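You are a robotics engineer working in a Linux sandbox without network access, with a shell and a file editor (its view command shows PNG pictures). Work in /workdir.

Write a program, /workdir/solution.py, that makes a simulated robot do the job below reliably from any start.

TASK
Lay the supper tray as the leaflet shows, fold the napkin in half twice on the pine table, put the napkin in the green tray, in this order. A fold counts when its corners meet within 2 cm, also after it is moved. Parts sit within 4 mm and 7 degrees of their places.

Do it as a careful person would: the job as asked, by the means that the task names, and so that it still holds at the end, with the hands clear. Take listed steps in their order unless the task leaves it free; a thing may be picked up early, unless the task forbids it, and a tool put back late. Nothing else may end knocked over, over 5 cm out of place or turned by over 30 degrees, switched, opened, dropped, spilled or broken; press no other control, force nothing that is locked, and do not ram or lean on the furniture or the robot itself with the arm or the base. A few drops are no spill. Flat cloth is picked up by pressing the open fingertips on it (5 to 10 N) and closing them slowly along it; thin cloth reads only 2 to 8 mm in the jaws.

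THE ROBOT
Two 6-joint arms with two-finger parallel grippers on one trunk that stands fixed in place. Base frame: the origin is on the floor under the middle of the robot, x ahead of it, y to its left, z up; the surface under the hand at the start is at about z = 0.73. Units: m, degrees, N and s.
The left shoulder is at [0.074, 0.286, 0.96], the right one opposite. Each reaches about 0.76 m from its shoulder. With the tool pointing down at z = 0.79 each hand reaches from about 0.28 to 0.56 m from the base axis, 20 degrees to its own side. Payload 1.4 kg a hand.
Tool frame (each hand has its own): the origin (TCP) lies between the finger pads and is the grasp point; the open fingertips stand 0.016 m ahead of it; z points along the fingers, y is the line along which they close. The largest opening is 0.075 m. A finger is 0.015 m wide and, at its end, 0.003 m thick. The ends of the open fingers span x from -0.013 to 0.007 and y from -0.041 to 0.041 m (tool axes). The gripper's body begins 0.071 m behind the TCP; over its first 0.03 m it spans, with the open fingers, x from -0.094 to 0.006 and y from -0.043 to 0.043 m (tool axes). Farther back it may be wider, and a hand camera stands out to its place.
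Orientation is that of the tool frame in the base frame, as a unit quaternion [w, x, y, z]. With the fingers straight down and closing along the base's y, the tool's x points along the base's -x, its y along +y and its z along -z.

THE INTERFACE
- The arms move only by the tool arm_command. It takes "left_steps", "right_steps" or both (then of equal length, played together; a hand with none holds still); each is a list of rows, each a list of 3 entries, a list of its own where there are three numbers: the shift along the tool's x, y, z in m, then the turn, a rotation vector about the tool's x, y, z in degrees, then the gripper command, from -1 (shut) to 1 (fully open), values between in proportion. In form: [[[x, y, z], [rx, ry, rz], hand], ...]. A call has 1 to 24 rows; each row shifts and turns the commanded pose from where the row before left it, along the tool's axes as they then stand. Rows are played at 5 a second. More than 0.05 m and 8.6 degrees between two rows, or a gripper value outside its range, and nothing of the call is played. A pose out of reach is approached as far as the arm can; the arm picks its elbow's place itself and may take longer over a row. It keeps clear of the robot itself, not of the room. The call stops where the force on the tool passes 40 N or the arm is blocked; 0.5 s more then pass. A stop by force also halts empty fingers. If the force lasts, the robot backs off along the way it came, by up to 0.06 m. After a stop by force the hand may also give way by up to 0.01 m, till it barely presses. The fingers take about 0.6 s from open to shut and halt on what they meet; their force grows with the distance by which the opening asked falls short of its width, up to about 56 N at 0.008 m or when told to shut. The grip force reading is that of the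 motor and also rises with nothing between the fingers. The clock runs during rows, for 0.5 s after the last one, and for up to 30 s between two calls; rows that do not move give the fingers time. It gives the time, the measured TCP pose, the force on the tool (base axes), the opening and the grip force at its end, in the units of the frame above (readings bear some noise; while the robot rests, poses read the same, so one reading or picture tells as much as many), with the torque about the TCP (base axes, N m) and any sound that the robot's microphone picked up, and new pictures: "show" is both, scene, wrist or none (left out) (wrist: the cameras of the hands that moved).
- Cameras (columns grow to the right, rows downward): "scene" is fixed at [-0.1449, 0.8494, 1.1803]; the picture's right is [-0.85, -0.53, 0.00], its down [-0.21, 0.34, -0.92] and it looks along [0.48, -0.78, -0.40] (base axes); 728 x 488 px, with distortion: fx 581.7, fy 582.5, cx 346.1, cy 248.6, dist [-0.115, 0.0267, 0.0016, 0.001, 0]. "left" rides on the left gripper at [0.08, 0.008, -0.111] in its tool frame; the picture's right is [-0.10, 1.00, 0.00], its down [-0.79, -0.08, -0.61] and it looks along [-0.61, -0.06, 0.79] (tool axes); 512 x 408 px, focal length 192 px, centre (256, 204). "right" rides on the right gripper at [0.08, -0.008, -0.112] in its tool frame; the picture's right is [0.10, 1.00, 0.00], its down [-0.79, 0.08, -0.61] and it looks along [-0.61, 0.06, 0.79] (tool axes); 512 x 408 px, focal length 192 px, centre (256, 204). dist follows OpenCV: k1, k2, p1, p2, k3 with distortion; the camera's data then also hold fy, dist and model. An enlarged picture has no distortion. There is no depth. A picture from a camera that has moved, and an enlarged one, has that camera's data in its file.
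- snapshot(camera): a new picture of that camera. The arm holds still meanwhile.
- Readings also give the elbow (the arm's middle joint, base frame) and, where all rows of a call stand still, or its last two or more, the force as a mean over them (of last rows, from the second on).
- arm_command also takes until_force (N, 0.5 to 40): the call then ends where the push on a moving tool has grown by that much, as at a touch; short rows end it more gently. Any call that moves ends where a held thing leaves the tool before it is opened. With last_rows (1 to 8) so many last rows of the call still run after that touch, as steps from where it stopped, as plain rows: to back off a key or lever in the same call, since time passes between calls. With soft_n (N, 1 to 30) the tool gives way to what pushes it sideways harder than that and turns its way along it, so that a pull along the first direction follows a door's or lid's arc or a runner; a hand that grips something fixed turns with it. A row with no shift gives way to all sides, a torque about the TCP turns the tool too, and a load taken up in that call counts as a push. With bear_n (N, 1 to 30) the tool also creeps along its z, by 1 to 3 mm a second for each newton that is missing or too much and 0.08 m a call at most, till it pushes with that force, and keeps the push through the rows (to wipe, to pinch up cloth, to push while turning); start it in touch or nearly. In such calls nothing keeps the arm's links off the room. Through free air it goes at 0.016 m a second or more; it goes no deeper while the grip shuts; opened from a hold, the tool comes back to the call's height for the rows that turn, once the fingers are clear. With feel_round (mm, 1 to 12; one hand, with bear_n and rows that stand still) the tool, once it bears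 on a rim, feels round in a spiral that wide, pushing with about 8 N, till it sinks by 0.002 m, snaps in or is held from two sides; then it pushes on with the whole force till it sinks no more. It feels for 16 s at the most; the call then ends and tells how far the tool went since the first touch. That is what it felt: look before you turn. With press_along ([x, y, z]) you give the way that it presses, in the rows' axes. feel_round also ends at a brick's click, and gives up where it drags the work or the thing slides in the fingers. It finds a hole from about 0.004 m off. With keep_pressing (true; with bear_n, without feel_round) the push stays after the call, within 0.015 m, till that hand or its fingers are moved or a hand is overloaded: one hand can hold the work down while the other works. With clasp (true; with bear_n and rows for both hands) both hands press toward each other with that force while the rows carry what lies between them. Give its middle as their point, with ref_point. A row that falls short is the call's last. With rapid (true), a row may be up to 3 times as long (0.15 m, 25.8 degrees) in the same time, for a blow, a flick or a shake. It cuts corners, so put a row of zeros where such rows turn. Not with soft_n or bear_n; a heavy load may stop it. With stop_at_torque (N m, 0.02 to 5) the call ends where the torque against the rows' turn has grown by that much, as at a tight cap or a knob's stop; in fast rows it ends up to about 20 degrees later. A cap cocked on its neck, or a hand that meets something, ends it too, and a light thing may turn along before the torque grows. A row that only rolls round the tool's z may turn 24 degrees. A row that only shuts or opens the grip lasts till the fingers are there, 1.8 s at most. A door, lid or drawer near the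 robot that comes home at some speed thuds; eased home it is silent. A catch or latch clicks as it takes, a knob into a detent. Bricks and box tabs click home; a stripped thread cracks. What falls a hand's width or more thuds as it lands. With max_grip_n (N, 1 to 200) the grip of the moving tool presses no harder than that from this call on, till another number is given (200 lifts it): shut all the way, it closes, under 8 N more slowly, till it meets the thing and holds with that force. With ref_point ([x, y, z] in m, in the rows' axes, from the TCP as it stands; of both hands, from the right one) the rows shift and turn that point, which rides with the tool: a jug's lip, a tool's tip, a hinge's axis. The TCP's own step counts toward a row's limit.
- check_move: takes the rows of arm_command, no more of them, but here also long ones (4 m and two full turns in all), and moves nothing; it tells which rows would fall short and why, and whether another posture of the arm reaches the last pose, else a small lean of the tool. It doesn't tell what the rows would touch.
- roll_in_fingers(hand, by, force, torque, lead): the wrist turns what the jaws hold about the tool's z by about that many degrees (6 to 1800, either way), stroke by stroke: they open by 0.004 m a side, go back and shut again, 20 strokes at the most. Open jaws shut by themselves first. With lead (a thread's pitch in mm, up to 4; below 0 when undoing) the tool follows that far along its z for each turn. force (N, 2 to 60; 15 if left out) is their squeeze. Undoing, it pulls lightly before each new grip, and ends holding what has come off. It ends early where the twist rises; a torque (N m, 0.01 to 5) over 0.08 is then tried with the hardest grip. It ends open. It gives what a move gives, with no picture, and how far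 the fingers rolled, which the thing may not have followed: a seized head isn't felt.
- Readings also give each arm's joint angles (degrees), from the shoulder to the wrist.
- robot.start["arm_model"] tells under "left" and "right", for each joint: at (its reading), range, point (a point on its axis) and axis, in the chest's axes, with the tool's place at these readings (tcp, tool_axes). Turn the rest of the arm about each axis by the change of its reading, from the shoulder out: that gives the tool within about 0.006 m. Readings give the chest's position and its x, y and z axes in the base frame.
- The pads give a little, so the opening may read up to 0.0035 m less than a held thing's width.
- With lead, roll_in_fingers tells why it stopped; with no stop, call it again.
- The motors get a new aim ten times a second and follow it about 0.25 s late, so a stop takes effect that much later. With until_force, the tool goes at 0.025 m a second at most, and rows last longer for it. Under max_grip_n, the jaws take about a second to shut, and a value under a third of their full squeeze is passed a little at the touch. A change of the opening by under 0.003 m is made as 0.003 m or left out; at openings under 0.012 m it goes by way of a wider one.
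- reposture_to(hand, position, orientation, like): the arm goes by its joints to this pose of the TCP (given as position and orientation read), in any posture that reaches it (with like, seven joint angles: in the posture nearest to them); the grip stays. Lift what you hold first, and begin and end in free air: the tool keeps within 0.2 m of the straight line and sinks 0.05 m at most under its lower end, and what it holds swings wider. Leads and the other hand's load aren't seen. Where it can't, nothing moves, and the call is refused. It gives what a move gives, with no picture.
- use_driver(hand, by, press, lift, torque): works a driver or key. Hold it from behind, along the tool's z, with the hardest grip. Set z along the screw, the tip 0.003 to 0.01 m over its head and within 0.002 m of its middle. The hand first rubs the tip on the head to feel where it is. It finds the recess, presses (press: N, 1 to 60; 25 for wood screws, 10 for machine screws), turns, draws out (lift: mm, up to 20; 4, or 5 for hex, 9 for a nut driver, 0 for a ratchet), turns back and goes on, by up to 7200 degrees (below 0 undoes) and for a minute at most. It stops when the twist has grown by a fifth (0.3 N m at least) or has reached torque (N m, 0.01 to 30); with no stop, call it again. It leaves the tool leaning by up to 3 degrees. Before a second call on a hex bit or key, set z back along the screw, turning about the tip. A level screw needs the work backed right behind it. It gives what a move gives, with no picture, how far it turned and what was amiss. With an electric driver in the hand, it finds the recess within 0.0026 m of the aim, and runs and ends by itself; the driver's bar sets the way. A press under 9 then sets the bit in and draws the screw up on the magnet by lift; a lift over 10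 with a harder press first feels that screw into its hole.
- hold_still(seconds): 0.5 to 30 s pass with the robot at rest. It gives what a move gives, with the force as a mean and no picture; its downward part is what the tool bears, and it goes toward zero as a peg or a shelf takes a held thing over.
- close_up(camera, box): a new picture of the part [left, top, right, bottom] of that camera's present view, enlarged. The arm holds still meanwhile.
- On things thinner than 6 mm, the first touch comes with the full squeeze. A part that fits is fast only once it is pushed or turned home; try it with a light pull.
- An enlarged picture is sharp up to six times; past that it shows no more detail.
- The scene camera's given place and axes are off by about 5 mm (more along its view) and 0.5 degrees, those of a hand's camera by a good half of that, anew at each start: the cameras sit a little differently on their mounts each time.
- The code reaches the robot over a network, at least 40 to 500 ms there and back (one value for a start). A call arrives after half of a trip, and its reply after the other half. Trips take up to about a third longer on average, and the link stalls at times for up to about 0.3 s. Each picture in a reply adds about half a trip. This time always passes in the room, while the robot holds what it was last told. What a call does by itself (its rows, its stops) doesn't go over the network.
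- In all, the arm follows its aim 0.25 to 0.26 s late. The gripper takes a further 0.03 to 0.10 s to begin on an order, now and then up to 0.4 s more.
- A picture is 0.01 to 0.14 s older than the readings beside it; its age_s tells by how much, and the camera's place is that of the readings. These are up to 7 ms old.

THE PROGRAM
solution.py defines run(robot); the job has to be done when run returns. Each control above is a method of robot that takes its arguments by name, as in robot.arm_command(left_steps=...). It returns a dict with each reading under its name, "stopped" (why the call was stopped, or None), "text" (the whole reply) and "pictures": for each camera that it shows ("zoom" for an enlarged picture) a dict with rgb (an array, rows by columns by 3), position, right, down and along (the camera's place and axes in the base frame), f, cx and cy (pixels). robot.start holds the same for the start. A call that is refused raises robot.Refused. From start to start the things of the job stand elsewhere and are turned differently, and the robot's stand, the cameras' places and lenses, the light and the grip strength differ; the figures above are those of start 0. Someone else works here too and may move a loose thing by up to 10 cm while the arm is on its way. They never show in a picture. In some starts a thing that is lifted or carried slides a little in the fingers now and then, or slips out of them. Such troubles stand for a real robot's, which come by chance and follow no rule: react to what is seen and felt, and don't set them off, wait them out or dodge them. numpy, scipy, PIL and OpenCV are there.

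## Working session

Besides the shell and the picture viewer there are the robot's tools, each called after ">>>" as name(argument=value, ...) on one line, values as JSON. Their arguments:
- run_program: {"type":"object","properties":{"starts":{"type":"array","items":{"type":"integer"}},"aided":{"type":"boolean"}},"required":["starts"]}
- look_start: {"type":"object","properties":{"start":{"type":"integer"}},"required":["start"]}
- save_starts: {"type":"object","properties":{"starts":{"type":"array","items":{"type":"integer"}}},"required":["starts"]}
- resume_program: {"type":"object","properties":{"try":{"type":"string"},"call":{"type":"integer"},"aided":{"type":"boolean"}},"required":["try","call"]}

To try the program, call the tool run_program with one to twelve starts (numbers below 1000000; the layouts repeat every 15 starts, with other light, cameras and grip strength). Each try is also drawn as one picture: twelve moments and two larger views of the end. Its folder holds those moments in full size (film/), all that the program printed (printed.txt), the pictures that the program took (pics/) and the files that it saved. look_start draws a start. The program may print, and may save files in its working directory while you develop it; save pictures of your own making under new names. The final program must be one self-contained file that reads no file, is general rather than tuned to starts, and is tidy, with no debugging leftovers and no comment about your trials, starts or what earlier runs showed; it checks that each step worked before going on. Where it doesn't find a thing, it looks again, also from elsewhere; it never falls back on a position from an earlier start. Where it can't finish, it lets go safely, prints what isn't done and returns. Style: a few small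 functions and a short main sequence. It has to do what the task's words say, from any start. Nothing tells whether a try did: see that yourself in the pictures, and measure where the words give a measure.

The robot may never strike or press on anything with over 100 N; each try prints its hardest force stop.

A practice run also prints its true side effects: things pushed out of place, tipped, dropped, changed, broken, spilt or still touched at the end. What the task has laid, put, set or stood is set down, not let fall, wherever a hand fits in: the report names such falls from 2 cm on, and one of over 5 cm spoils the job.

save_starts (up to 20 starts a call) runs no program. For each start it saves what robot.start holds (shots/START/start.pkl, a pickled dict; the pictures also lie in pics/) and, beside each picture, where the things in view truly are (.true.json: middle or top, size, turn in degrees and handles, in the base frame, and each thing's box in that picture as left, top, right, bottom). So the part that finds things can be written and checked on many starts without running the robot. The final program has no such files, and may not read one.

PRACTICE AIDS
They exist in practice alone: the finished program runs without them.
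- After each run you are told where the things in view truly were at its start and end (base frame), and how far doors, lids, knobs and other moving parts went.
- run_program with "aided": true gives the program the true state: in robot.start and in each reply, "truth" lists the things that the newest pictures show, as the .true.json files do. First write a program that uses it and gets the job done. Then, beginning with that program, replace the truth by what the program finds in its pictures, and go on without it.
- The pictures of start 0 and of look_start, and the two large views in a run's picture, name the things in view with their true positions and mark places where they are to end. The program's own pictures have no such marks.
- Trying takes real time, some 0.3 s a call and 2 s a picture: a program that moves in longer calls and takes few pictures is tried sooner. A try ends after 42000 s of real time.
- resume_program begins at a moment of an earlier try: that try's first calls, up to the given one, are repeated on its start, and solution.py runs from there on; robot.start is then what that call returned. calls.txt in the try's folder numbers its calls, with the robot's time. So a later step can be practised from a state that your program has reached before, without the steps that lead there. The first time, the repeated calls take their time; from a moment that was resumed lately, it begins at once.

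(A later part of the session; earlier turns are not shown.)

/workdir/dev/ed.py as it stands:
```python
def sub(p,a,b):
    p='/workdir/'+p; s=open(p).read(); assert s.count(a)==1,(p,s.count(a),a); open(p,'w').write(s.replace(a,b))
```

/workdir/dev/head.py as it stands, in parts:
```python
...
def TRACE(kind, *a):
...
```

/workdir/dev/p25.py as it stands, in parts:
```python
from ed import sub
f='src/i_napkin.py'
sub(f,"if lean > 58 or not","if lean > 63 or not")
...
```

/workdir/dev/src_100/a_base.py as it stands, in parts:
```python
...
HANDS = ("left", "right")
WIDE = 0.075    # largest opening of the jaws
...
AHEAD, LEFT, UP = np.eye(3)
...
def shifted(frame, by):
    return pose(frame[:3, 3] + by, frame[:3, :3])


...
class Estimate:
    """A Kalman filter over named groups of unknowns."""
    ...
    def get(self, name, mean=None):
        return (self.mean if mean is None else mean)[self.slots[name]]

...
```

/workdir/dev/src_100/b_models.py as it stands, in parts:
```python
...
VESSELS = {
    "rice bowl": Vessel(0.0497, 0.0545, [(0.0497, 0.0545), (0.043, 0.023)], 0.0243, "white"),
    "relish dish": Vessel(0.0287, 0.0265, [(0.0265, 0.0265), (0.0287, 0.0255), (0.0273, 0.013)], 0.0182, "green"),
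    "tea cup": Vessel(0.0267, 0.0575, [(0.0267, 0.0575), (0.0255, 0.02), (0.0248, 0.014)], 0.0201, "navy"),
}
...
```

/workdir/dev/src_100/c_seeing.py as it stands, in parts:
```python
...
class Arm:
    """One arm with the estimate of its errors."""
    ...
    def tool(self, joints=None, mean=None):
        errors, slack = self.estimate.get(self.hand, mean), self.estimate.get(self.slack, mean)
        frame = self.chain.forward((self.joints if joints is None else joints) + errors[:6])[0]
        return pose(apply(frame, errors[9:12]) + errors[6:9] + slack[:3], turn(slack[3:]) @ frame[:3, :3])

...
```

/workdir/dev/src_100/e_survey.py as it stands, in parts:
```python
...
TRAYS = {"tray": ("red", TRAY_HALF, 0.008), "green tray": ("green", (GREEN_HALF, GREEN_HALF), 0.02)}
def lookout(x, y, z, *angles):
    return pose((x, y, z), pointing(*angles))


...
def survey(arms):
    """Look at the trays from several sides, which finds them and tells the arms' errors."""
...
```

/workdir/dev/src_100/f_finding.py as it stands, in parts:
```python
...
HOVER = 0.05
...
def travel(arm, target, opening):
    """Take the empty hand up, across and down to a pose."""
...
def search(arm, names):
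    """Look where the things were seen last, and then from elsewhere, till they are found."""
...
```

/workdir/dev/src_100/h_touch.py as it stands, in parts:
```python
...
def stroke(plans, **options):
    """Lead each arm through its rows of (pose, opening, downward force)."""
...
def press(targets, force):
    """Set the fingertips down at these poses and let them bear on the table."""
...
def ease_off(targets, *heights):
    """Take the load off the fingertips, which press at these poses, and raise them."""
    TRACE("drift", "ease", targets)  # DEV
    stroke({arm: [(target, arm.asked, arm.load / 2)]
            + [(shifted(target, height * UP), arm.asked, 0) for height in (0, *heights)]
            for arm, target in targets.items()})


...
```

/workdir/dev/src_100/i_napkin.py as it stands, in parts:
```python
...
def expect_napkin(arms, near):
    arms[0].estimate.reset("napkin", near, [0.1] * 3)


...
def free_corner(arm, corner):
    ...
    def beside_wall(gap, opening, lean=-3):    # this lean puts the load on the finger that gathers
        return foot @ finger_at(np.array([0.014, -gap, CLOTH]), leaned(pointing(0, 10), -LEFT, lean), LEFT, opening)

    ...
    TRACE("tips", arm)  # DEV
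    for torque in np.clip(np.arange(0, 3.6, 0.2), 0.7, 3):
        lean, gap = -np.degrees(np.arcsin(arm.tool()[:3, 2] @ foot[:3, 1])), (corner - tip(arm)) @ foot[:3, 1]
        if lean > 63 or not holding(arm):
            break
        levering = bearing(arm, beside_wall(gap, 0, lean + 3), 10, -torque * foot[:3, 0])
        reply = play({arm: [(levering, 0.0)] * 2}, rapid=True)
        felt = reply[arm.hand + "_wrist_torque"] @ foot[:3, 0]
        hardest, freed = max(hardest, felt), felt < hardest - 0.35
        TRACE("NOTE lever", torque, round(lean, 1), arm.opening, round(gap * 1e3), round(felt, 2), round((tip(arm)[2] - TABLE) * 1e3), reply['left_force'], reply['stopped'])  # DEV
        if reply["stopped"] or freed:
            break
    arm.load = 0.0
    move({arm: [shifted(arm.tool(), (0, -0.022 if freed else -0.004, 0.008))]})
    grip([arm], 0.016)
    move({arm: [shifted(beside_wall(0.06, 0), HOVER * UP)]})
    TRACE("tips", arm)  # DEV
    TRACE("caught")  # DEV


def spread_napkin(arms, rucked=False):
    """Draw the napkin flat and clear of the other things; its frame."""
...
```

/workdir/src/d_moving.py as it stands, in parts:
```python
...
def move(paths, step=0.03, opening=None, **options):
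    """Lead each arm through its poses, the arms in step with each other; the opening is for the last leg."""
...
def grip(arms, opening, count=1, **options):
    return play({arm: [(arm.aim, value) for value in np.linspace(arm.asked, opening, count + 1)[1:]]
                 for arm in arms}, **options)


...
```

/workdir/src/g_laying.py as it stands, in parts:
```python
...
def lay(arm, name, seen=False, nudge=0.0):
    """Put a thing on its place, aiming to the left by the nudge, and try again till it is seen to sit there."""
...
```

View /workdir/dev/m1.jpg

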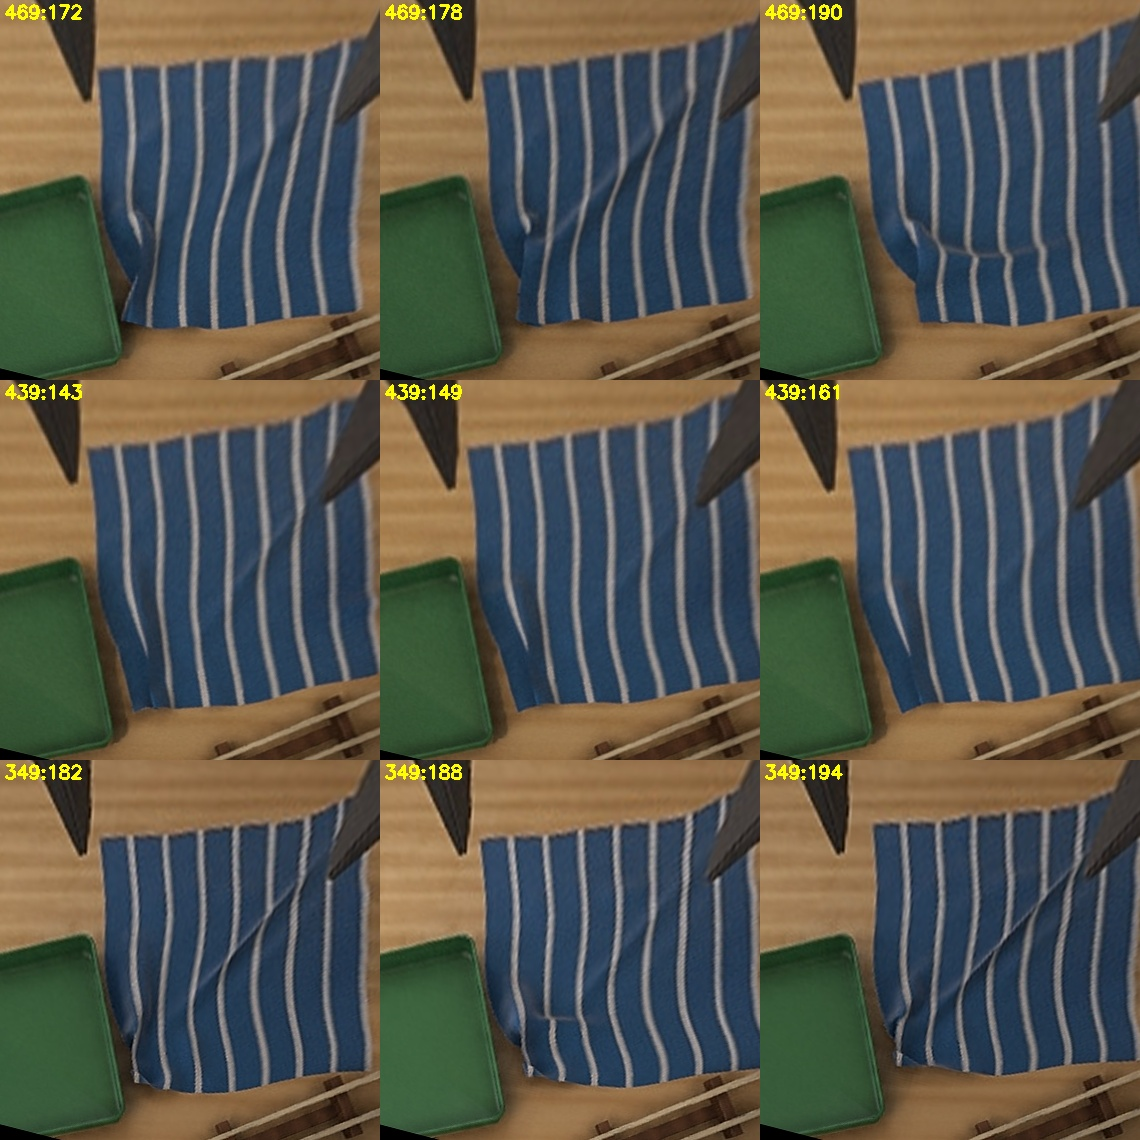

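```bash
cd /workdir; cat src/h_touch.py; grep -v "^#\|fit " runs/109_start397/out.txt | cut -c1-190; echo; grep "napkin\|NOTE" runs/106_start397/out.txt | tail -22 | cut -c1-190
```

```text
# ---------------------------------------------------------------- touching the cloth

STIFFNESS = np.array([80, 80, 80, 11, 10, 10])    # of the joints, in N m for each radian


def tip(arm):
    return apply(arm.tool(), (0, 0, TIP))


def bearing(arm, target, force, torque=0.0):
    """The command under which the fingertips, held up at this pose, press straight down with that force."""
    joints = arm.joints_for(target)[0]
    jacobian = arm.chain.forward(joints + arm.estimate.get(arm.hand)[:6])[1]
    torques = jacobian.T @ np.r_[-force * UP, torque + np.cross(TIP * target[:3, 2], -force * UP)]
    return arm.chain.forward(joints + torques / STIFFNESS)[0]


def stroke(plans, **options):
    """Lead each arm through its rows of (pose, opening, downward force)."""
    for arm, plan in plans.items():
        for target, _, _ in plan:
            arm.check_reach(target)
    for arm, plan in plans.items():
        arm.load = max(arm.load, *(force for _, _, force in plan))
    reply = play({arm: [(bearing(arm, target, force), opening) for target, opening, force in plan]
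                  for arm, plan in plans.items()}, **options)
    if reply["stopped"]:
        raise Failed(f"a stroke was stopped: {reply['stopped']}")
    for arm, plan in plans.items():
        arm.load = plan[-1][2]
    return reply


def feel_height(arm, height):
    """Take in that the fingertips rest this high above the table."""
    def residuals(mean):
        return (apply(arm.tool(mean=mean), (0, 0, TIP))[2:] - TABLE - height) / 0.0006
    arm.estimate.update(residuals, [arm.hand, arm.slack], 12)


def ease_of(arm, target, opening):
    """1 where the joints and the hand's body have room to spare at this pose, 0 or less where they have none."""
    hand = hand_points(opening)
    body = apply(target, hand[hand[:, 2] < -0.03])
    gap = min(clearance(arm.estimate, body), box_gaps(arm.estimate, body, BOXES).min(), body[:, 2].min() - TABLE)
    return min(arm.room(target) / 22, gap / 0.01, 1)


def easiest(arm, choices, opening):
    """Of these choices of fingertip points and tool axes, the first that is reached about as easily as any."""
    merits = []
    for points, axes in choices:
        merits.append(min(ease_of(arm, tips_at(point, axes), opening) for point in points))
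        if merits[-1] == 1:
            break
    TRACE("reaching", arm.hand, i := int(np.argmax(np.array(merits) >= 0.75 * max(merits))), round(merits[i], 2))  # DEV
    if max(merits) < 0.1:
        raise Failed("the napkin is out of reach")
    return next(choice for choice, merit in zip(choices, merits) if merit >= 0.75 * max(merits))


def reaching(arm, points, choices, opening):
    """Which of these tool axes suit all the points."""
    return easiest(arm, [(points, axes) for axes in choices], opening)[1]


def hover(targets, opening):
    """Bring the hands above these poses; what each sees from there."""
    roomy = all(arm.room(shifted(target, 0.07 * UP)) > 0 for arm, target in targets.items())
    reply = move({arm: [shifted(target, height * UP) for height in [0.07] * roomy + [HOVER]]
                  for arm, target in targets.items()}, opening=opening, show="wrist")
    return {arm: look(arm, reply) for arm in targets}


def press(targets, force):
    """Set the fingertips down at these poses and let them bear on the table."""
    above = {arm: shifted(target, 0.022 * UP) for arm, target in targets.items()}
    for _ in range(3):
        move({arm: [above[arm]] for arm in targets}, step=0.02, max_grip_n=200)
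        TRACE("NOTE above", *[np.round(difference(above[arm], arm.tool())[:3] * 1e3) for arm in targets])  # DEV
        if max(np.linalg.norm(difference(arm.tool(), above[arm])[:3]) for arm in targets) < 0.009:
            break
    else:
        raise Failed("a hand does not follow its commands")
    stages = list(zip((0.012, 0.005, 0, 0, 0, 0), np.array([0, 0, 0, 1, 2, 3]) * force / 3))
    stroke({arm: [(shifted(target, height * UP), arm.asked, load) for height, load in stages]
            for arm, target in targets.items()})
    TRACE("drift", "press", targets)  # DEV


def ease_off(targets, *heights):
    """Take the load off the fingertips, which press at these poses, and raise them."""
    TRACE("drift", "ease", targets)  # DEV
    stroke({arm: [(target, arm.asked, arm.load / 2)]
            + [(shifted(target, height * UP), arm.asked, 0) for height in (0, *heights)]
            for arm, target in targets.items()})


def shut(arms, height, **options):
    """Shut the jaws on the gathered cloth, with the fingertips clear of the table so that they draw no more in."""
    if max(abs(tip(arm)[2] - TABLE - height) for arm in arms) > 0.0015:
        steer({arm: shifted(arm.tool(), (TABLE + height - tip(arm)[2]) * UP) for arm in arms})
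    reply = grip(arms, 0.0, 3, **options)
    TRACE("HELD", [round(a.opening * 1e3, 1) for a in arms], [float(round((tip(a)[2] - TABLE) * 1e3, 1)) for a in arms])  # DEV
    return reply


def check_held(arms):
    if min(arm.opening for arm in arms) < 0.0004:
        raise Failed("the napkin is not in the fingers")


  napkin FOLD1 [[0.672, -0.268, 0.731], [0.586, 0.034, 0.734], [0.6, 0.038, 0.731], [0.662, -0.274, 0.731]] 0.764 0.49
  napkin pressed [[0.672, -0.268, 0.731], [0.586, 0.034, 0.734], [0.6, 0.038, 0.731], [0.662, -0.274, 0.731]] 0.764 0.49
   reaching right 2 1
   NOTE layer_left False
  napkin scooped [[0.672, -0.268, 0.731], [0.586, 0.034, 0.734], [0.6, 0.038, 0.731], [0.662, -0.274, 0.731]] 0.764 0.49
   reaching right 0 1
   reaching right 0 1
   reaching right 0 1
   reaching right 0 1
   reaching right 0 1
   NOTE end 6 28
   NOTE surplus 8.8
   reaching right 0 1
   reaching right 0 1
  napkin down [[0.673, -0.27, 0.731], [0.636, -0.196, 0.746], [0.65, -0.195, 0.741], [0.662, -0.274, 0.731]] 0.781 0.26
   reaching right 0 1
   reaching right 0 1
   reaching right 0 1
   reaching right 0 1
   NOTE ends [-24. 154.]
   NOTE gaps []
  napkin wings [[0.673, -0.27, 0.731], [0.671, -0.293, 0.731], [0.671, -0.27, 0.733], [0.662, -0.274, 0.731]] 0.764 0.29
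   reaching right 3 1
   steer [ 0.8 -0.5  0.9]
   drift ease [0.5 0.3 1. ][ 0.3  0.2 -0.3]
   corners [[671, -109], [494, -143], [536, -318], [676, -292]] [1, 1, 1, 1]
  napkin seen [[0.673, -0.271, 0.731], [0.671, -0.293, 0.731], [0.672, -0.27, 0.733], [0.662, -0.274, 0.731]] 0.763 0.29
  napkin FOLD2 [[0.673, -0.271, 0.731], [0.671, -0.293, 0.731], [0.672, -0.27, 0.733], [0.662, -0.274, 0.731]] 0.763 0.29
   reaching right 1 0.86
   NOTE ends [-163.    5.]
   reaching right 3 1
   reaching right 3 1
   NOTE above [ 2. -1.  5.]
   drift press [-1.1 -1.   0.8][ 0.2  0.3 -0.2]
   reaching right 3 1
   drift ease [-1.1 -1.   0.8][ 0.2  0.3 -0.2]
   reaching right 0 1
   reaching right 0 1
   NOTE above [ 3. -2.  5.]
   drift press [-0.4 -3.2 -0.9][-0.   0.2 -0.3]
   reaching right 0 1
   drift ease [-0.4 -3.2 -0.9][-0.   0.2 -0.3]
   reaching right 1 0.81
   reaching right 1 0.81
   NOTE above [3. 0. 3.]
   drift press [ 1.4  0.9 -0.5][ 0.1 -0.2  0.2]
   reaching right 1 0.81
   drift ease [ 1.4  0.9 -0.5][ 0.1 -0.2  0.2]
  napkin creased [[0.673, -0.267, 0.731], [0.67, -0.29, 0.731], [0.672, -0.266, 0.733], [0.662, -0.27, 0.731]] 0.762 0.29
wall 101.6043221950531 cpu 1.4966195340000001

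   NOTE end 2 12
  napkin down [[0.676, -0.284, 0.732], [0.642, -0.203, 0.764], [0.635, -0.206, 0.745], [0.672, -0.279, 0.731]] 0.776 0.26
   NOTE ends [-14. 153.]
   NOTE gaps []
  napkin wings [[0.678, -0.286, 0.732], [0.68, -0.29, 0.733], [0.677, -0.282, 0.735], [0.674, -0.28, 0.731]] 0.753 0.28
  napkin seen [[0.678, -0.286, 0.732], [0.681, -0.29, 0.733], [0.677, -0.282, 0.734], [0.674, -0.281, 0.731]] 0.753 0.28
  napkin FOLD2 [[0.678, -0.286, 0.732], [0.681, -0.29, 0.733], [0.677, -0.282, 0.734], [0.674, -0.281, 0.731]] 0.753 0.28
   NOTE ends [-158.    0.]
   NOTE above [1. 2. 3.]
   NOTE above [4. 2. 7.]
   NOTE above [0. 2. 3.]
  napkin creased [[0.678, -0.282, 0.732], [0.68, -0.282, 0.733], [0.677, -0.274, 0.734], [0.673, -0.277, 0.731]] 0.756 0.28
   NOTE above [-6.  1. -7.]
   NOTE above [1. 2. 2.]
  napkin drawn [[0.667, -0.23, 0.732], [0.669, -0.23, 0.733], [0.666, -0.22, 0.734], [0.662, -0.225, 0.731]] 0.755 0.28
   NOTE more 8
   NOTE ends [-160.   14.]
   NOTE above [ 2. -3.  5.]
  napkin held [[0.667, -0.23, 0.732], [0.669, -0.23, 0.733], [0.666, -0.219, 0.734], [0.663, -0.225, 0.731]] 0.758 0.27
  napkin carried [[0.561, 0.232, 0.737], [0.563, 0.235, 0.737], [0.562, 0.245, 0.738], [0.557, 0.24, 0.736]] 0.766 0.26
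   NOTE inside 1.0 7008
  napkin TRAY [[0.561, 0.232, 0.737], [0.563, 0.236, 0.737], [0.562, 0.246, 0.739], [0.557, 0.24, 0.736]] 0.76 0.27
```

```bash
cd /workdir; cp -r src /tmp/src_before_p26; cd dev; cat > p26.py <<'E'
from ed import sub
sub('src/i_napkin.py','''        hardest, freed = max(hardest, felt), felt < hardest - 0.35
''','''        hardest, freed = max(hardest, felt), felt < hardest - 0.35 or (gap > 0.045 and max(hardest, felt) < 0.3)
''')
sub('src/i_napkin.py','''    grip([arm], 0.016)
    move({arm: [shifted(beside_wall(0.06, 0), HOVER * UP)]})
''','''    if freed:    # gathering in reverse leaves no pleat
        press({arm: beside_wall(0.04, 0)}, 7)
        TRACE("tips", arm)  # DEV
        stroke({arm: [(beside_wall(0.04, width), width, 7) for width in np.linspace(0, wide, 8)[1:]]})
        TRACE("tips", arm)  # DEV
        ease_off({arm: beside_wall(0.04, wide)}, 0.01, 0.025, HOVER)
    else:
        grip([arm], 0.016)
        move({arm: [shifted(beside_wall(0.06, 0), HOVER * UP)]})
''')
E
python3 p26.py; cat > e46.py <<'E'
def main(r):
    estimate = Estimate(); arms = [Arm(r, hand, estimate) for hand in HANDS]; TRACE('arms', arms); survey(arms)
    left, right = arms
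    move({left: [lookout(0.33, 0.4, 0.93, 0)]})
    search(right, list(VESSELS))
    for name in VESSELS: lay(right, name, seen=True)
    travel(right, shifted(right.tool(), HOVER * UP), WIDE)
    expect_napkin(arms, sum(left.estimate.get(name)[:3] for name in TRAYS) / 2 + 0.12 * AHEAD)
    spread_napkin(arms)
E
cd ..; python3 dev/build.py e46.py; grep -n "def finger_at" -A8 src/*.py; grep -n "def move" -A32 src/d_moving.py src/a_base.py | cut -c1-170
```

```text
2067 lines
src/a_base.py:91:def finger_at(point, rotation, side, opening):
src/a_base.py-92-    """The tool's pose when the tip of the finger on that side is at the point."""
src/a_base.py-93-    return tips_at(point - rotation[:, 1] * np.sign(rotation[:, 1] @ side) * opening / 2, rotation)
src/a_base.py-94-
src/a_base.py-95-
src/a_base.py-96-def leaned(rotation, toward, degrees):
src/a_base.py-97-    return turn(np.cross(toward, UP) * np.radians(degrees)) @ rotation
src/a_base.py-98-
src/a_base.py-99-
src/d_moving.py:51:def move(paths, step=0.03, opening=None, **options):
src/d_moving.py-52-    """Lead each arm through its poses, the arms in step with each other; the opening is for the last leg."""
src/d_moving.py-53-    rows, stations = {arm: [(arm.aim, None)] for arm in paths}, list(zip(*paths.values()))
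src/d_moving.py-54-    for targets in stations:
src/d_moving.py-55-        for arm, target in zip(paths, targets):
src/d_moving.py-56-            arm.check_reach(target)
src/d_moving.py-57-        legs = {arm: (rows[arm][-1][0], difference(rows[arm][-1][0], arm.reading_for(target)))
src/d_moving.py-58-                for arm, target in zip(paths, targets)}
src/d_moving.py-59-        count = 1 + int(max(max(np.linalg.norm(way[:3]) / step, np.linalg.norm(way[3:]) / 0.14)
src/d_moving.py-60-                            for _, way in legs.values()))
src/d_moving.py-61-        for arm, (begin, way) in legs.items():
src/d_moving.py-62-            jaws = opening if opening is not None and targets is stations[-1] else arm.asked
src/d_moving.py-63-            rows[arm] += [(advanced(begin, way * (i + 1) / count), jaws) for i in range(count)]
src/d_moving.py-64-    settling = 3 if "show" in options else 0    # a picture is older than its readings
src/d_moving.py-65-    reply = play({arm: own[1:] + settling * own[-1:] for arm, own in rows.items()}, **options)
src/d_moving.py-66-    if reply["stopped"] and "until_force" not in options:
src/d_moving.py-67-        raise Failed(f"a move was stopped: {reply['stopped']}")
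src/d_moving.py-68-    return reply
src/d_moving.py-69-
src/d_moving.py-70-
src/d_moving.py-71-def grip(arms, opening, count=1, **options):
src/d_moving.py-72-    return play({arm: [(arm.aim, value) for value in np.linspace(arm.asked, opening, count + 1)[1:]]
src/d_moving.py-73-                 for arm in arms}, **options)
src/d_moving.py-74-
src/d_moving.py-75-
src/d_moving.py-76-def holding(arm):
src/d_moving.py-77-    return arm.asked < 0.001 < arm.opening
src/d_moving.py-78-
src/d_moving.py-79-
src/d_moving.py-80-def steer(targets):
src/d_moving.py-81-    """A short move, reckoned from where the hands have got to, which makes up for the joints' friction."""
src/d_moving.py-82-    errors = {arm: difference(arm.tool(), target) for arm, target in targets.items()}
src/d_moving.py-83-    count = 1 + int(max(np.linalg.norm(error * [1, 1, 1, 0.1, 0.1, 0.1]) for error in errors.values()) / 0.007)
```

>>> run_program(starts=[499,514,529,544,559,574,589,604], aided=true)

```text
start 499: the program ran to its end; ended at 212 s after 153 calls; force stops 0; side effects: none; picture: runs/113_start499/film.png
truly, at the start (base frame, m): rice bowl middle [0.593, -0.245, 0.757], turned -170.0 degrees; relish dish middle [0.555, -0.375, 0.743], turned 107.0 degrees; tea cup middle [0.656, -0.368, 0.759], turned 129.0 degrees; long chopstick middle [0.318, -0.061, 0.747], turned 112.0 degrees; long chopstick middle [0.354, -0.047, 0.747], turned 112.0 degrees; napkin middle [0.572, -0.002, 0.731], its own corners [[0.726, -0.18, 0.731], [0.748, 0.142, 0.731], [0.426, 0.169, 0.735], [0.405, -0.153, 0.731]], 100% lying open; pine table top [0.648, -0.06, 0.73], turned 90.0 degrees; basket top [0.424, 0.273, 0.735], turned -80.0 degrees; chopstick stand middle [0.336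, -0.054, 0.736], turned -68.0 degrees; supper tray middle [0.383, -0.335, 0.742], turned -90.0 degrees; green tray middle [0.424, 0.273, 0.745], turned -80.0 degrees
truly, at the end (base frame, m): rice bowl middle [0.405, -0.256, 0.762], turned -169.0 degrees; relish dish middle [0.415, -0.354, 0.748], turned 107.0 degrees; tea cup middle [0.414, -0.43, 0.764], turned 115.0 degrees; long chopstick middle [0.318, -0.061, 0.747], turned 112.0 degrees; long chopstick middle [0.354, -0.047, 0.747], turned 112.0 degrees; napkin middle [0.554, -0.004, 0.731], its own corners [[0.737, -0.153, 0.731], [0.7, 0.167, 0.731], [0.386, 0.133, 0.743], [0.417, -0.179, 0.731]], 100% lying open; pine table top [0.648, -0.06, 0.73], turned 90.0 degrees; basket top [0.426, 0.269, 0.735], turned -79.0 degrees; chopstick stand middle [0.336, -0.054, 0.736], turned -68.0 degrees; supper tray middle [0.383, -0.335, 0.742], turned -90.0 degrees; green tray middle [0.426, 0.269, 0.745], turned -79.0 degrees

start 514: the program ran to its end; ended at 232 s after 160 calls; force stops 0; side effects: none; picture: runs/113_start514/film.png
truly, at the start (base frame, m): rice bowl middle [0.593, -0.245, 0.757], turned -170.0 degrees; relish dish middle [0.555, -0.375, 0.743], turned 107.0 degrees; tea cup middle [0.656, -0.368, 0.759], turned 129.0 degrees; long chopstick middle [0.318, -0.061, 0.747], turned 112.0 degrees; long chopstick middle [0.354, -0.047, 0.747], turned 112.0 degrees; napkin middle [0.572, -0.002, 0.731], its own corners [[0.726, -0.18, 0.731], [0.748, 0.142, 0.731], [0.426, 0.169, 0.735], [0.405, -0.153, 0.731]], 100% lying open; pine table top [0.648, -0.06, 0.73], turned 90.0 degrees; basket top [0.424, 0.273, 0.735], turned -80.0 degrees; supper tray middle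 [0.383, -0.335, 0.742], turned -90.0 degrees; chopstick stand middle [0.336, -0.054, 0.736], turned -68.0 degrees; green tray middle [0.424, 0.273, 0.745], turned -80.0 degrees
truly, at the end (base frame, m): rice bowl middle [0.405, -0.257, 0.762], turned -168.0 degrees; relish dish middle [0.413, -0.353, 0.748], turned 106.0 degrees; tea cup middle [0.411, -0.428, 0.764], turned 114.0 degrees; long chopstick middle [0.318, -0.061, 0.747], turned 112.0 degrees; long chopstick middle [0.354, -0.047, 0.747], turned 112.0 degrees; napkin middle [0.562, 0.006, 0.731], its own corners [[0.741, -0.146, 0.731], [0.709, 0.176, 0.731], [0.39, 0.139, 0.733], [0.423, -0.159, 0.731]], 100% lying open; pine table top [0.648, -0.06, 0.73], turned 90.0 degrees; basket top [0.425, 0.272, 0.735], turned -80.0 degrees; chopstick stand middle [0.336, -0.054, 0.736], turned -68.0 degrees; supper tray middle [0.383, -0.335, 0.742], turned -90.0 degrees; green tray middle [0.425, 0.272, 0.745], turned -80.0 degrees

start 529: the program ran to its end; ended at 268 s after 199 calls; force stops 0; side effects: none; picture: runs/113_start529/film.png
truly, at the start (base frame, m): rice bowl middle [0.593, -0.245, 0.757], turned -170.0 degrees; relish dish middle [0.555, -0.375, 0.743], turned 107.0 degrees; tea cup middle [0.656, -0.368, 0.759], turned 129.0 degrees; long chopstick middle [0.318, -0.061, 0.747], turned 112.0 degrees; long chopstick middle [0.354, -0.047, 0.747], turned 112.0 degrees; napkin middle [0.572, -0.002, 0.731], its own corners [[0.726, -0.18, 0.731], [0.748, 0.142, 0.731], [0.426, 0.169, 0.735], [0.405, -0.153, 0.731]], 100% lying open; pine table top [0.648, -0.06, 0.73], turned 90.0 degrees; basket top [0.424, 0.273, 0.735], turned -80.0 degrees; chopstick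 stand middle [0.336, -0.054, 0.736], turned -68.0 degrees; supper tray middle [0.383, -0.335, 0.742], turned -90.0 degrees; green tray middle [0.424, 0.273, 0.745], turned -80.0 degrees
truly, at the end (base frame, m): rice bowl middle [0.405, -0.256, 0.762], turned -167.0 degrees; relish dish middle [0.414, -0.353, 0.748], turned 106.0 degrees; tea cup middle [0.412, -0.428, 0.764], turned 115.0 degrees; long chopstick middle [0.318, -0.061, 0.747], turned 112.0 degrees; long chopstick middle [0.354, -0.047, 0.747], turned 112.0 degrees; napkin middle [0.558, 0.0, 0.731], its own corners [[0.741, -0.149, 0.731], [0.701, 0.172, 0.731], [0.385, 0.122, 0.739], [0.424, -0.163, 0.731]], 98% lying open; pine table top [0.648, -0.06, 0.73], turned 90.0 degrees; basket top [0.427, 0.268, 0.735], turned -79.0 degrees; chopstick stand middle [0.336, -0.054, 0.736], turned -68.0 degrees; green tray middle [0.427, 0.268, 0.745], turned -79.0 degrees; supper tray middle [0.383, -0.335, 0.742], turned -90.0 degrees

start 544: the program ran to its end; ended at 311 s after 213 calls; force stops 0; side effects: none; picture: runs/113_start544/film.png
truly, at the start (base frame, m): rice bowl middle [0.593, -0.245, 0.757], turned -170.0 degrees; relish dish middle [0.555, -0.375, 0.743], turned 107.0 degrees; tea cup middle [0.656, -0.368, 0.759], turned 129.0 degrees; long chopstick middle [0.318, -0.061, 0.747], turned 112.0 degrees; long chopstick middle [0.354, -0.047, 0.747], turned 112.0 degrees; napkin middle [0.572, -0.002, 0.731], its own corners [[0.726, -0.18, 0.731], [0.748, 0.142, 0.731], [0.426, 0.169, 0.735], [0.405, -0.153, 0.731]], 100% lying open; pine table top [0.648, -0.06, 0.73], turned 90.0 degrees; basket top [0.424, 0.273, 0.735], turned -80.0 degrees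; chopstick stand middle [0.336, -0.054, 0.736], turned -68.0 degrees; supper tray middle [0.383, -0.335, 0.742], turned -90.0 degrees; green tray middle [0.424, 0.273, 0.745], turned -80.0 degrees
truly, at the end (base frame, m): rice bowl middle [0.405, -0.257, 0.762], turned -167.0 degrees; relish dish middle [0.413, -0.353, 0.748], turned 107.0 degrees; tea cup middle [0.413, -0.43, 0.764], turned 131.0 degrees; long chopstick middle [0.318, -0.061, 0.747], turned 112.0 degrees; long chopstick middle [0.354, -0.047, 0.747], turned 112.0 degrees; napkin middle [0.571, -0.027, 0.731], its own corners [[0.734, -0.197, 0.731], [0.724, 0.126, 0.731], [0.426, 0.127, 0.731], [0.416, -0.174, 0.731]], 98% lying open; pine table top [0.648, -0.06, 0.73], turned 90.0 degrees; basket top [0.432, 0.246, 0.735], turned -78.0 degrees; chopstick stand middle [0.336, -0.054, 0.736], turned -68.0 degrees; green tray middle [0.432, 0.246, 0.745], turned -78.0 degrees; supper tray middle [0.383, -0.335, 0.742], turned -90.0 degrees

start 559: the program ran to its end; ended at 160 s after 116 calls; force stops 0; side effects: none; picture: runs/113_start559/film.png
truly, at the start (base frame, m): rice bowl middle [0.593, -0.245, 0.757], turned -170.0 degrees; relish dish middle [0.555, -0.375, 0.743], turned 107.0 degrees; tea cup middle [0.656, -0.368, 0.759], turned 129.0 degrees; long chopstick middle [0.318, -0.061, 0.747], turned 112.0 degrees; long chopstick middle [0.354, -0.047, 0.747], turned 112.0 degrees; napkin middle [0.572, -0.002, 0.731], its own corners [[0.726, -0.18, 0.731], [0.748, 0.142, 0.731], [0.426, 0.169, 0.735], [0.405, -0.153, 0.731]], 100% lying open; pine table top [0.648, -0.06, 0.73], turned 90.0 degrees; basket top [0.424, 0.273, 0.735], turned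 -80.0 degrees; chopstick stand middle [0.336, -0.054, 0.736], turned -68.0 degrees; supper tray middle [0.383, -0.335, 0.742], turned -90.0 degrees; green tray middle [0.424, 0.273, 0.745], turned -80.0 degrees
truly, at the end (base frame, m): rice bowl middle [0.402, -0.26, 0.762], turned -168.0 degrees; relish dish middle [0.409, -0.355, 0.748], turned 104.0 degrees; tea cup middle [1.019, -0.39, 0.756], turned 3.0 degrees; long chopstick middle [0.318, -0.061, 0.747], turned 112.0 degrees; long chopstick middle [0.354, -0.047, 0.747], turned 112.0 degrees; napkin middle [0.572, -0.002, 0.731], its own corners [[0.726, -0.18, 0.731], [0.748, 0.142, 0.731], [0.426, 0.169, 0.735], [0.405, -0.153, 0.731]], 100% lying open; pine table top [0.648, -0.06, 0.73], turned 90.0 degrees; basket top [0.424, 0.273, 0.735], turned -80.0 degrees; supper tray middle [0.379, -0.336, 0.742], turned -91.0 degrees; green tray middle [0.424, 0.273, 0.745], turned -80.0 degrees; chopstick stand middle [0.336, -0.054, 0.736], turned -68.0 degrees

start 574: the program ran to its end; ended at 181 s after 147 calls; force stops 0; side effects: none; picture: runs/113_start574/film.png
truly, at the start (base frame, m): rice bowl middle [0.593, -0.245, 0.757], turned -170.0 degrees; relish dish middle [0.555, -0.375, 0.743], turned 107.0 degrees; tea cup middle [0.656, -0.368, 0.759], turned 129.0 degrees; long chopstick middle [0.318, -0.061, 0.747], turned 112.0 degrees; long chopstick middle [0.354, -0.047, 0.747], turned 112.0 degrees; napkin middle [0.572, -0.002, 0.731], its own corners [[0.726, -0.18, 0.731], [0.748, 0.142, 0.731], [0.426, 0.169, 0.735], [0.405, -0.153, 0.731]], 100% lying open; pine table top [0.648, -0.06, 0.73], turned 90.0 degrees; basket top [0.424, 0.273,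 0.735], turned -80.0 degrees; chopstick stand middle [0.336, -0.054, 0.736], turned -68.0 degrees; supper tray middle [0.383, -0.335, 0.742], turned -90.0 degrees; green tray middle [0.424, 0.273, 0.745], turned -80.0 degrees
truly, at the end (base frame, m): rice bowl middle [0.406, -0.257, 0.762], turned -169.0 degrees; relish dish middle [0.413, -0.353, 0.748], turned 108.0 degrees; tea cup middle [0.412, -0.428, 0.764], turned 115.0 degrees; long chopstick middle [0.318, -0.061, 0.747], turned 112.0 degrees; long chopstick middle [0.354, -0.047, 0.747], turned 112.0 degrees; napkin middle [0.552, -0.003, 0.731], its own corners [[0.737, -0.146, 0.731], [0.694, 0.171, 0.731], [0.382, 0.122, 0.738], [0.419, -0.182, 0.731]], 100% lying open; pine table top [0.648, -0.06, 0.73], turned 90.0 degrees; basket top [0.426, 0.271, 0.735], turned -80.0 degrees; chopstick stand middle [0.336, -0.054, 0.736], turned -68.0 degrees; supper tray middle [0.383, -0.335, 0.742], turned -90.0 degrees; green tray middle [0.426, 0.271, 0.745], turned -80.0 degrees

start 589: the program ran to its end; ended at 293 s after 197 calls; force stops 0; side effects: none; picture: runs/113_start589/film.png
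truly, at the start (base frame, m): rice bowl middle [0.593, -0.245, 0.757], turned -170.0 degrees; relish dish middle [0.555, -0.375, 0.743], turned 107.0 degrees; tea cup middle [0.656, -0.368, 0.759], turned 129.0 degrees; long chopstick middle [0.318, -0.061, 0.747], turned 112.0 degrees; long chopstick middle [0.354, -0.047, 0.747], turned 112.0 degrees; napkin middle [0.572, -0.002, 0.731], its own corners [[0.726, -0.18, 0.731], [0.748, 0.142, 0.731], [0.426, 0.169, 0.735], [0.405, -0.153, 0.731]], 100% lying open; pine table top [0.648, -0.06, 0.73], turned 90.0 degrees; basket top [0.424, 0.273, 0.735], turned -80.0 degrees; supper tray middle [0.383, -0.335, 0.742], turned -90.0 degrees; chopstick stand middle [0.336, -0.054, 0.736], turned -68.0 degrees; green tray middle [0.424, 0.273, 0.745], turned -80.0 degrees
truly, at the end (base frame, m): rice bowl middle [0.406, -0.258, 0.762], turned -169.0 degrees; relish dish middle [0.414, -0.354, 0.748], turned 107.0 degrees; tea cup middle [0.414, -0.43, 0.764], turned 118.0 degrees; long chopstick middle [0.318, -0.061, 0.747], turned 112.0 degrees; long chopstick middle [0.354, -0.047, 0.747], turned 112.0 degrees; napkin middle [0.557, -0.005, 0.731], its own corners [[0.742, -0.149, 0.731], [0.696, 0.17, 0.731], [0.379, 0.117, 0.734], [0.427, -0.173, 0.731]], 100% lying open; pine table top [0.648, -0.06, 0.73], turned 90.0 degrees; basket top [0.427, 0.264, 0.735], turned -79.0 degrees; chopstick stand middle [0.336, -0.054, 0.736], turned -68.0 degrees; supper tray middle [0.383, -0.335, 0.742], turned -90.0 degrees; green tray middle [0.427, 0.264, 0.745], turned -79.0 degrees

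start 604: the program ran to its end; ended at 368 s after 224 calls; force stops 0; side effects: none; picture: runs/113_start604/film.png
truly, at the start (base frame, m): rice bowl middle [0.593, -0.245, 0.757], turned -170.0 degrees; relish dish middle [0.555, -0.375, 0.743], turned 107.0 degrees; tea cup middle [0.656, -0.368, 0.759], turned 129.0 degrees; long chopstick middle [0.318, -0.061, 0.747], turned 112.0 degrees; long chopstick middle [0.354, -0.047, 0.747], turned 112.0 degrees; napkin middle [0.572, -0.002, 0.731], its own corners [[0.726, -0.18, 0.731], [0.748, 0.142, 0.731], [0.426, 0.169, 0.735], [0.405, -0.153, 0.731]], 100% lying open; pine table top [0.648, -0.06, 0.73], turned 90.0 degrees; basket top [0.424, 0.273, 0.735], turned -80.0 degrees; chopstick stand middle [0.336, -0.054, 0.736], turned -68.0 degrees; supper tray middle [0.383, -0.335, 0.742], turned -90.0 degrees; green tray middle [0.424, 0.273, 0.745], turned -80.0 degrees
truly, at the end (base frame, m): rice bowl middle [0.404, -0.258, 0.762], turned -167.0 degrees; tea cup middle [0.413, -0.43, 0.764], turned 115.0 degrees; long chopstick middle [0.318, -0.061, 0.747], turned 112.0 degrees; long chopstick middle [0.354, -0.047, 0.747], turned 112.0 degrees; napkin middle [0.57, -0.035, 0.731], its own corners [[0.735, -0.201, 0.731], [0.732, 0.12, 0.731], [0.42, 0.116, 0.737], [0.415, -0.19, 0.731]], 99% lying open; pine table top [0.648, -0.06, 0.73], turned 90.0 degrees; basket top [0.433, 0.233, 0.735], turned -78.0 degrees; supper tray leaflet middle [0.882, -0.099, 0.863], turned -101.0 degrees; green tray middle [0.433, 0.233, 0.745], turned -78.0 degrees; supper tray middle [0.383, -0.335, 0.742], turned -90.0 degrees; chopstick stand middle [0.336, -0.054, 0.736],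 turned -68.0 degrees
```

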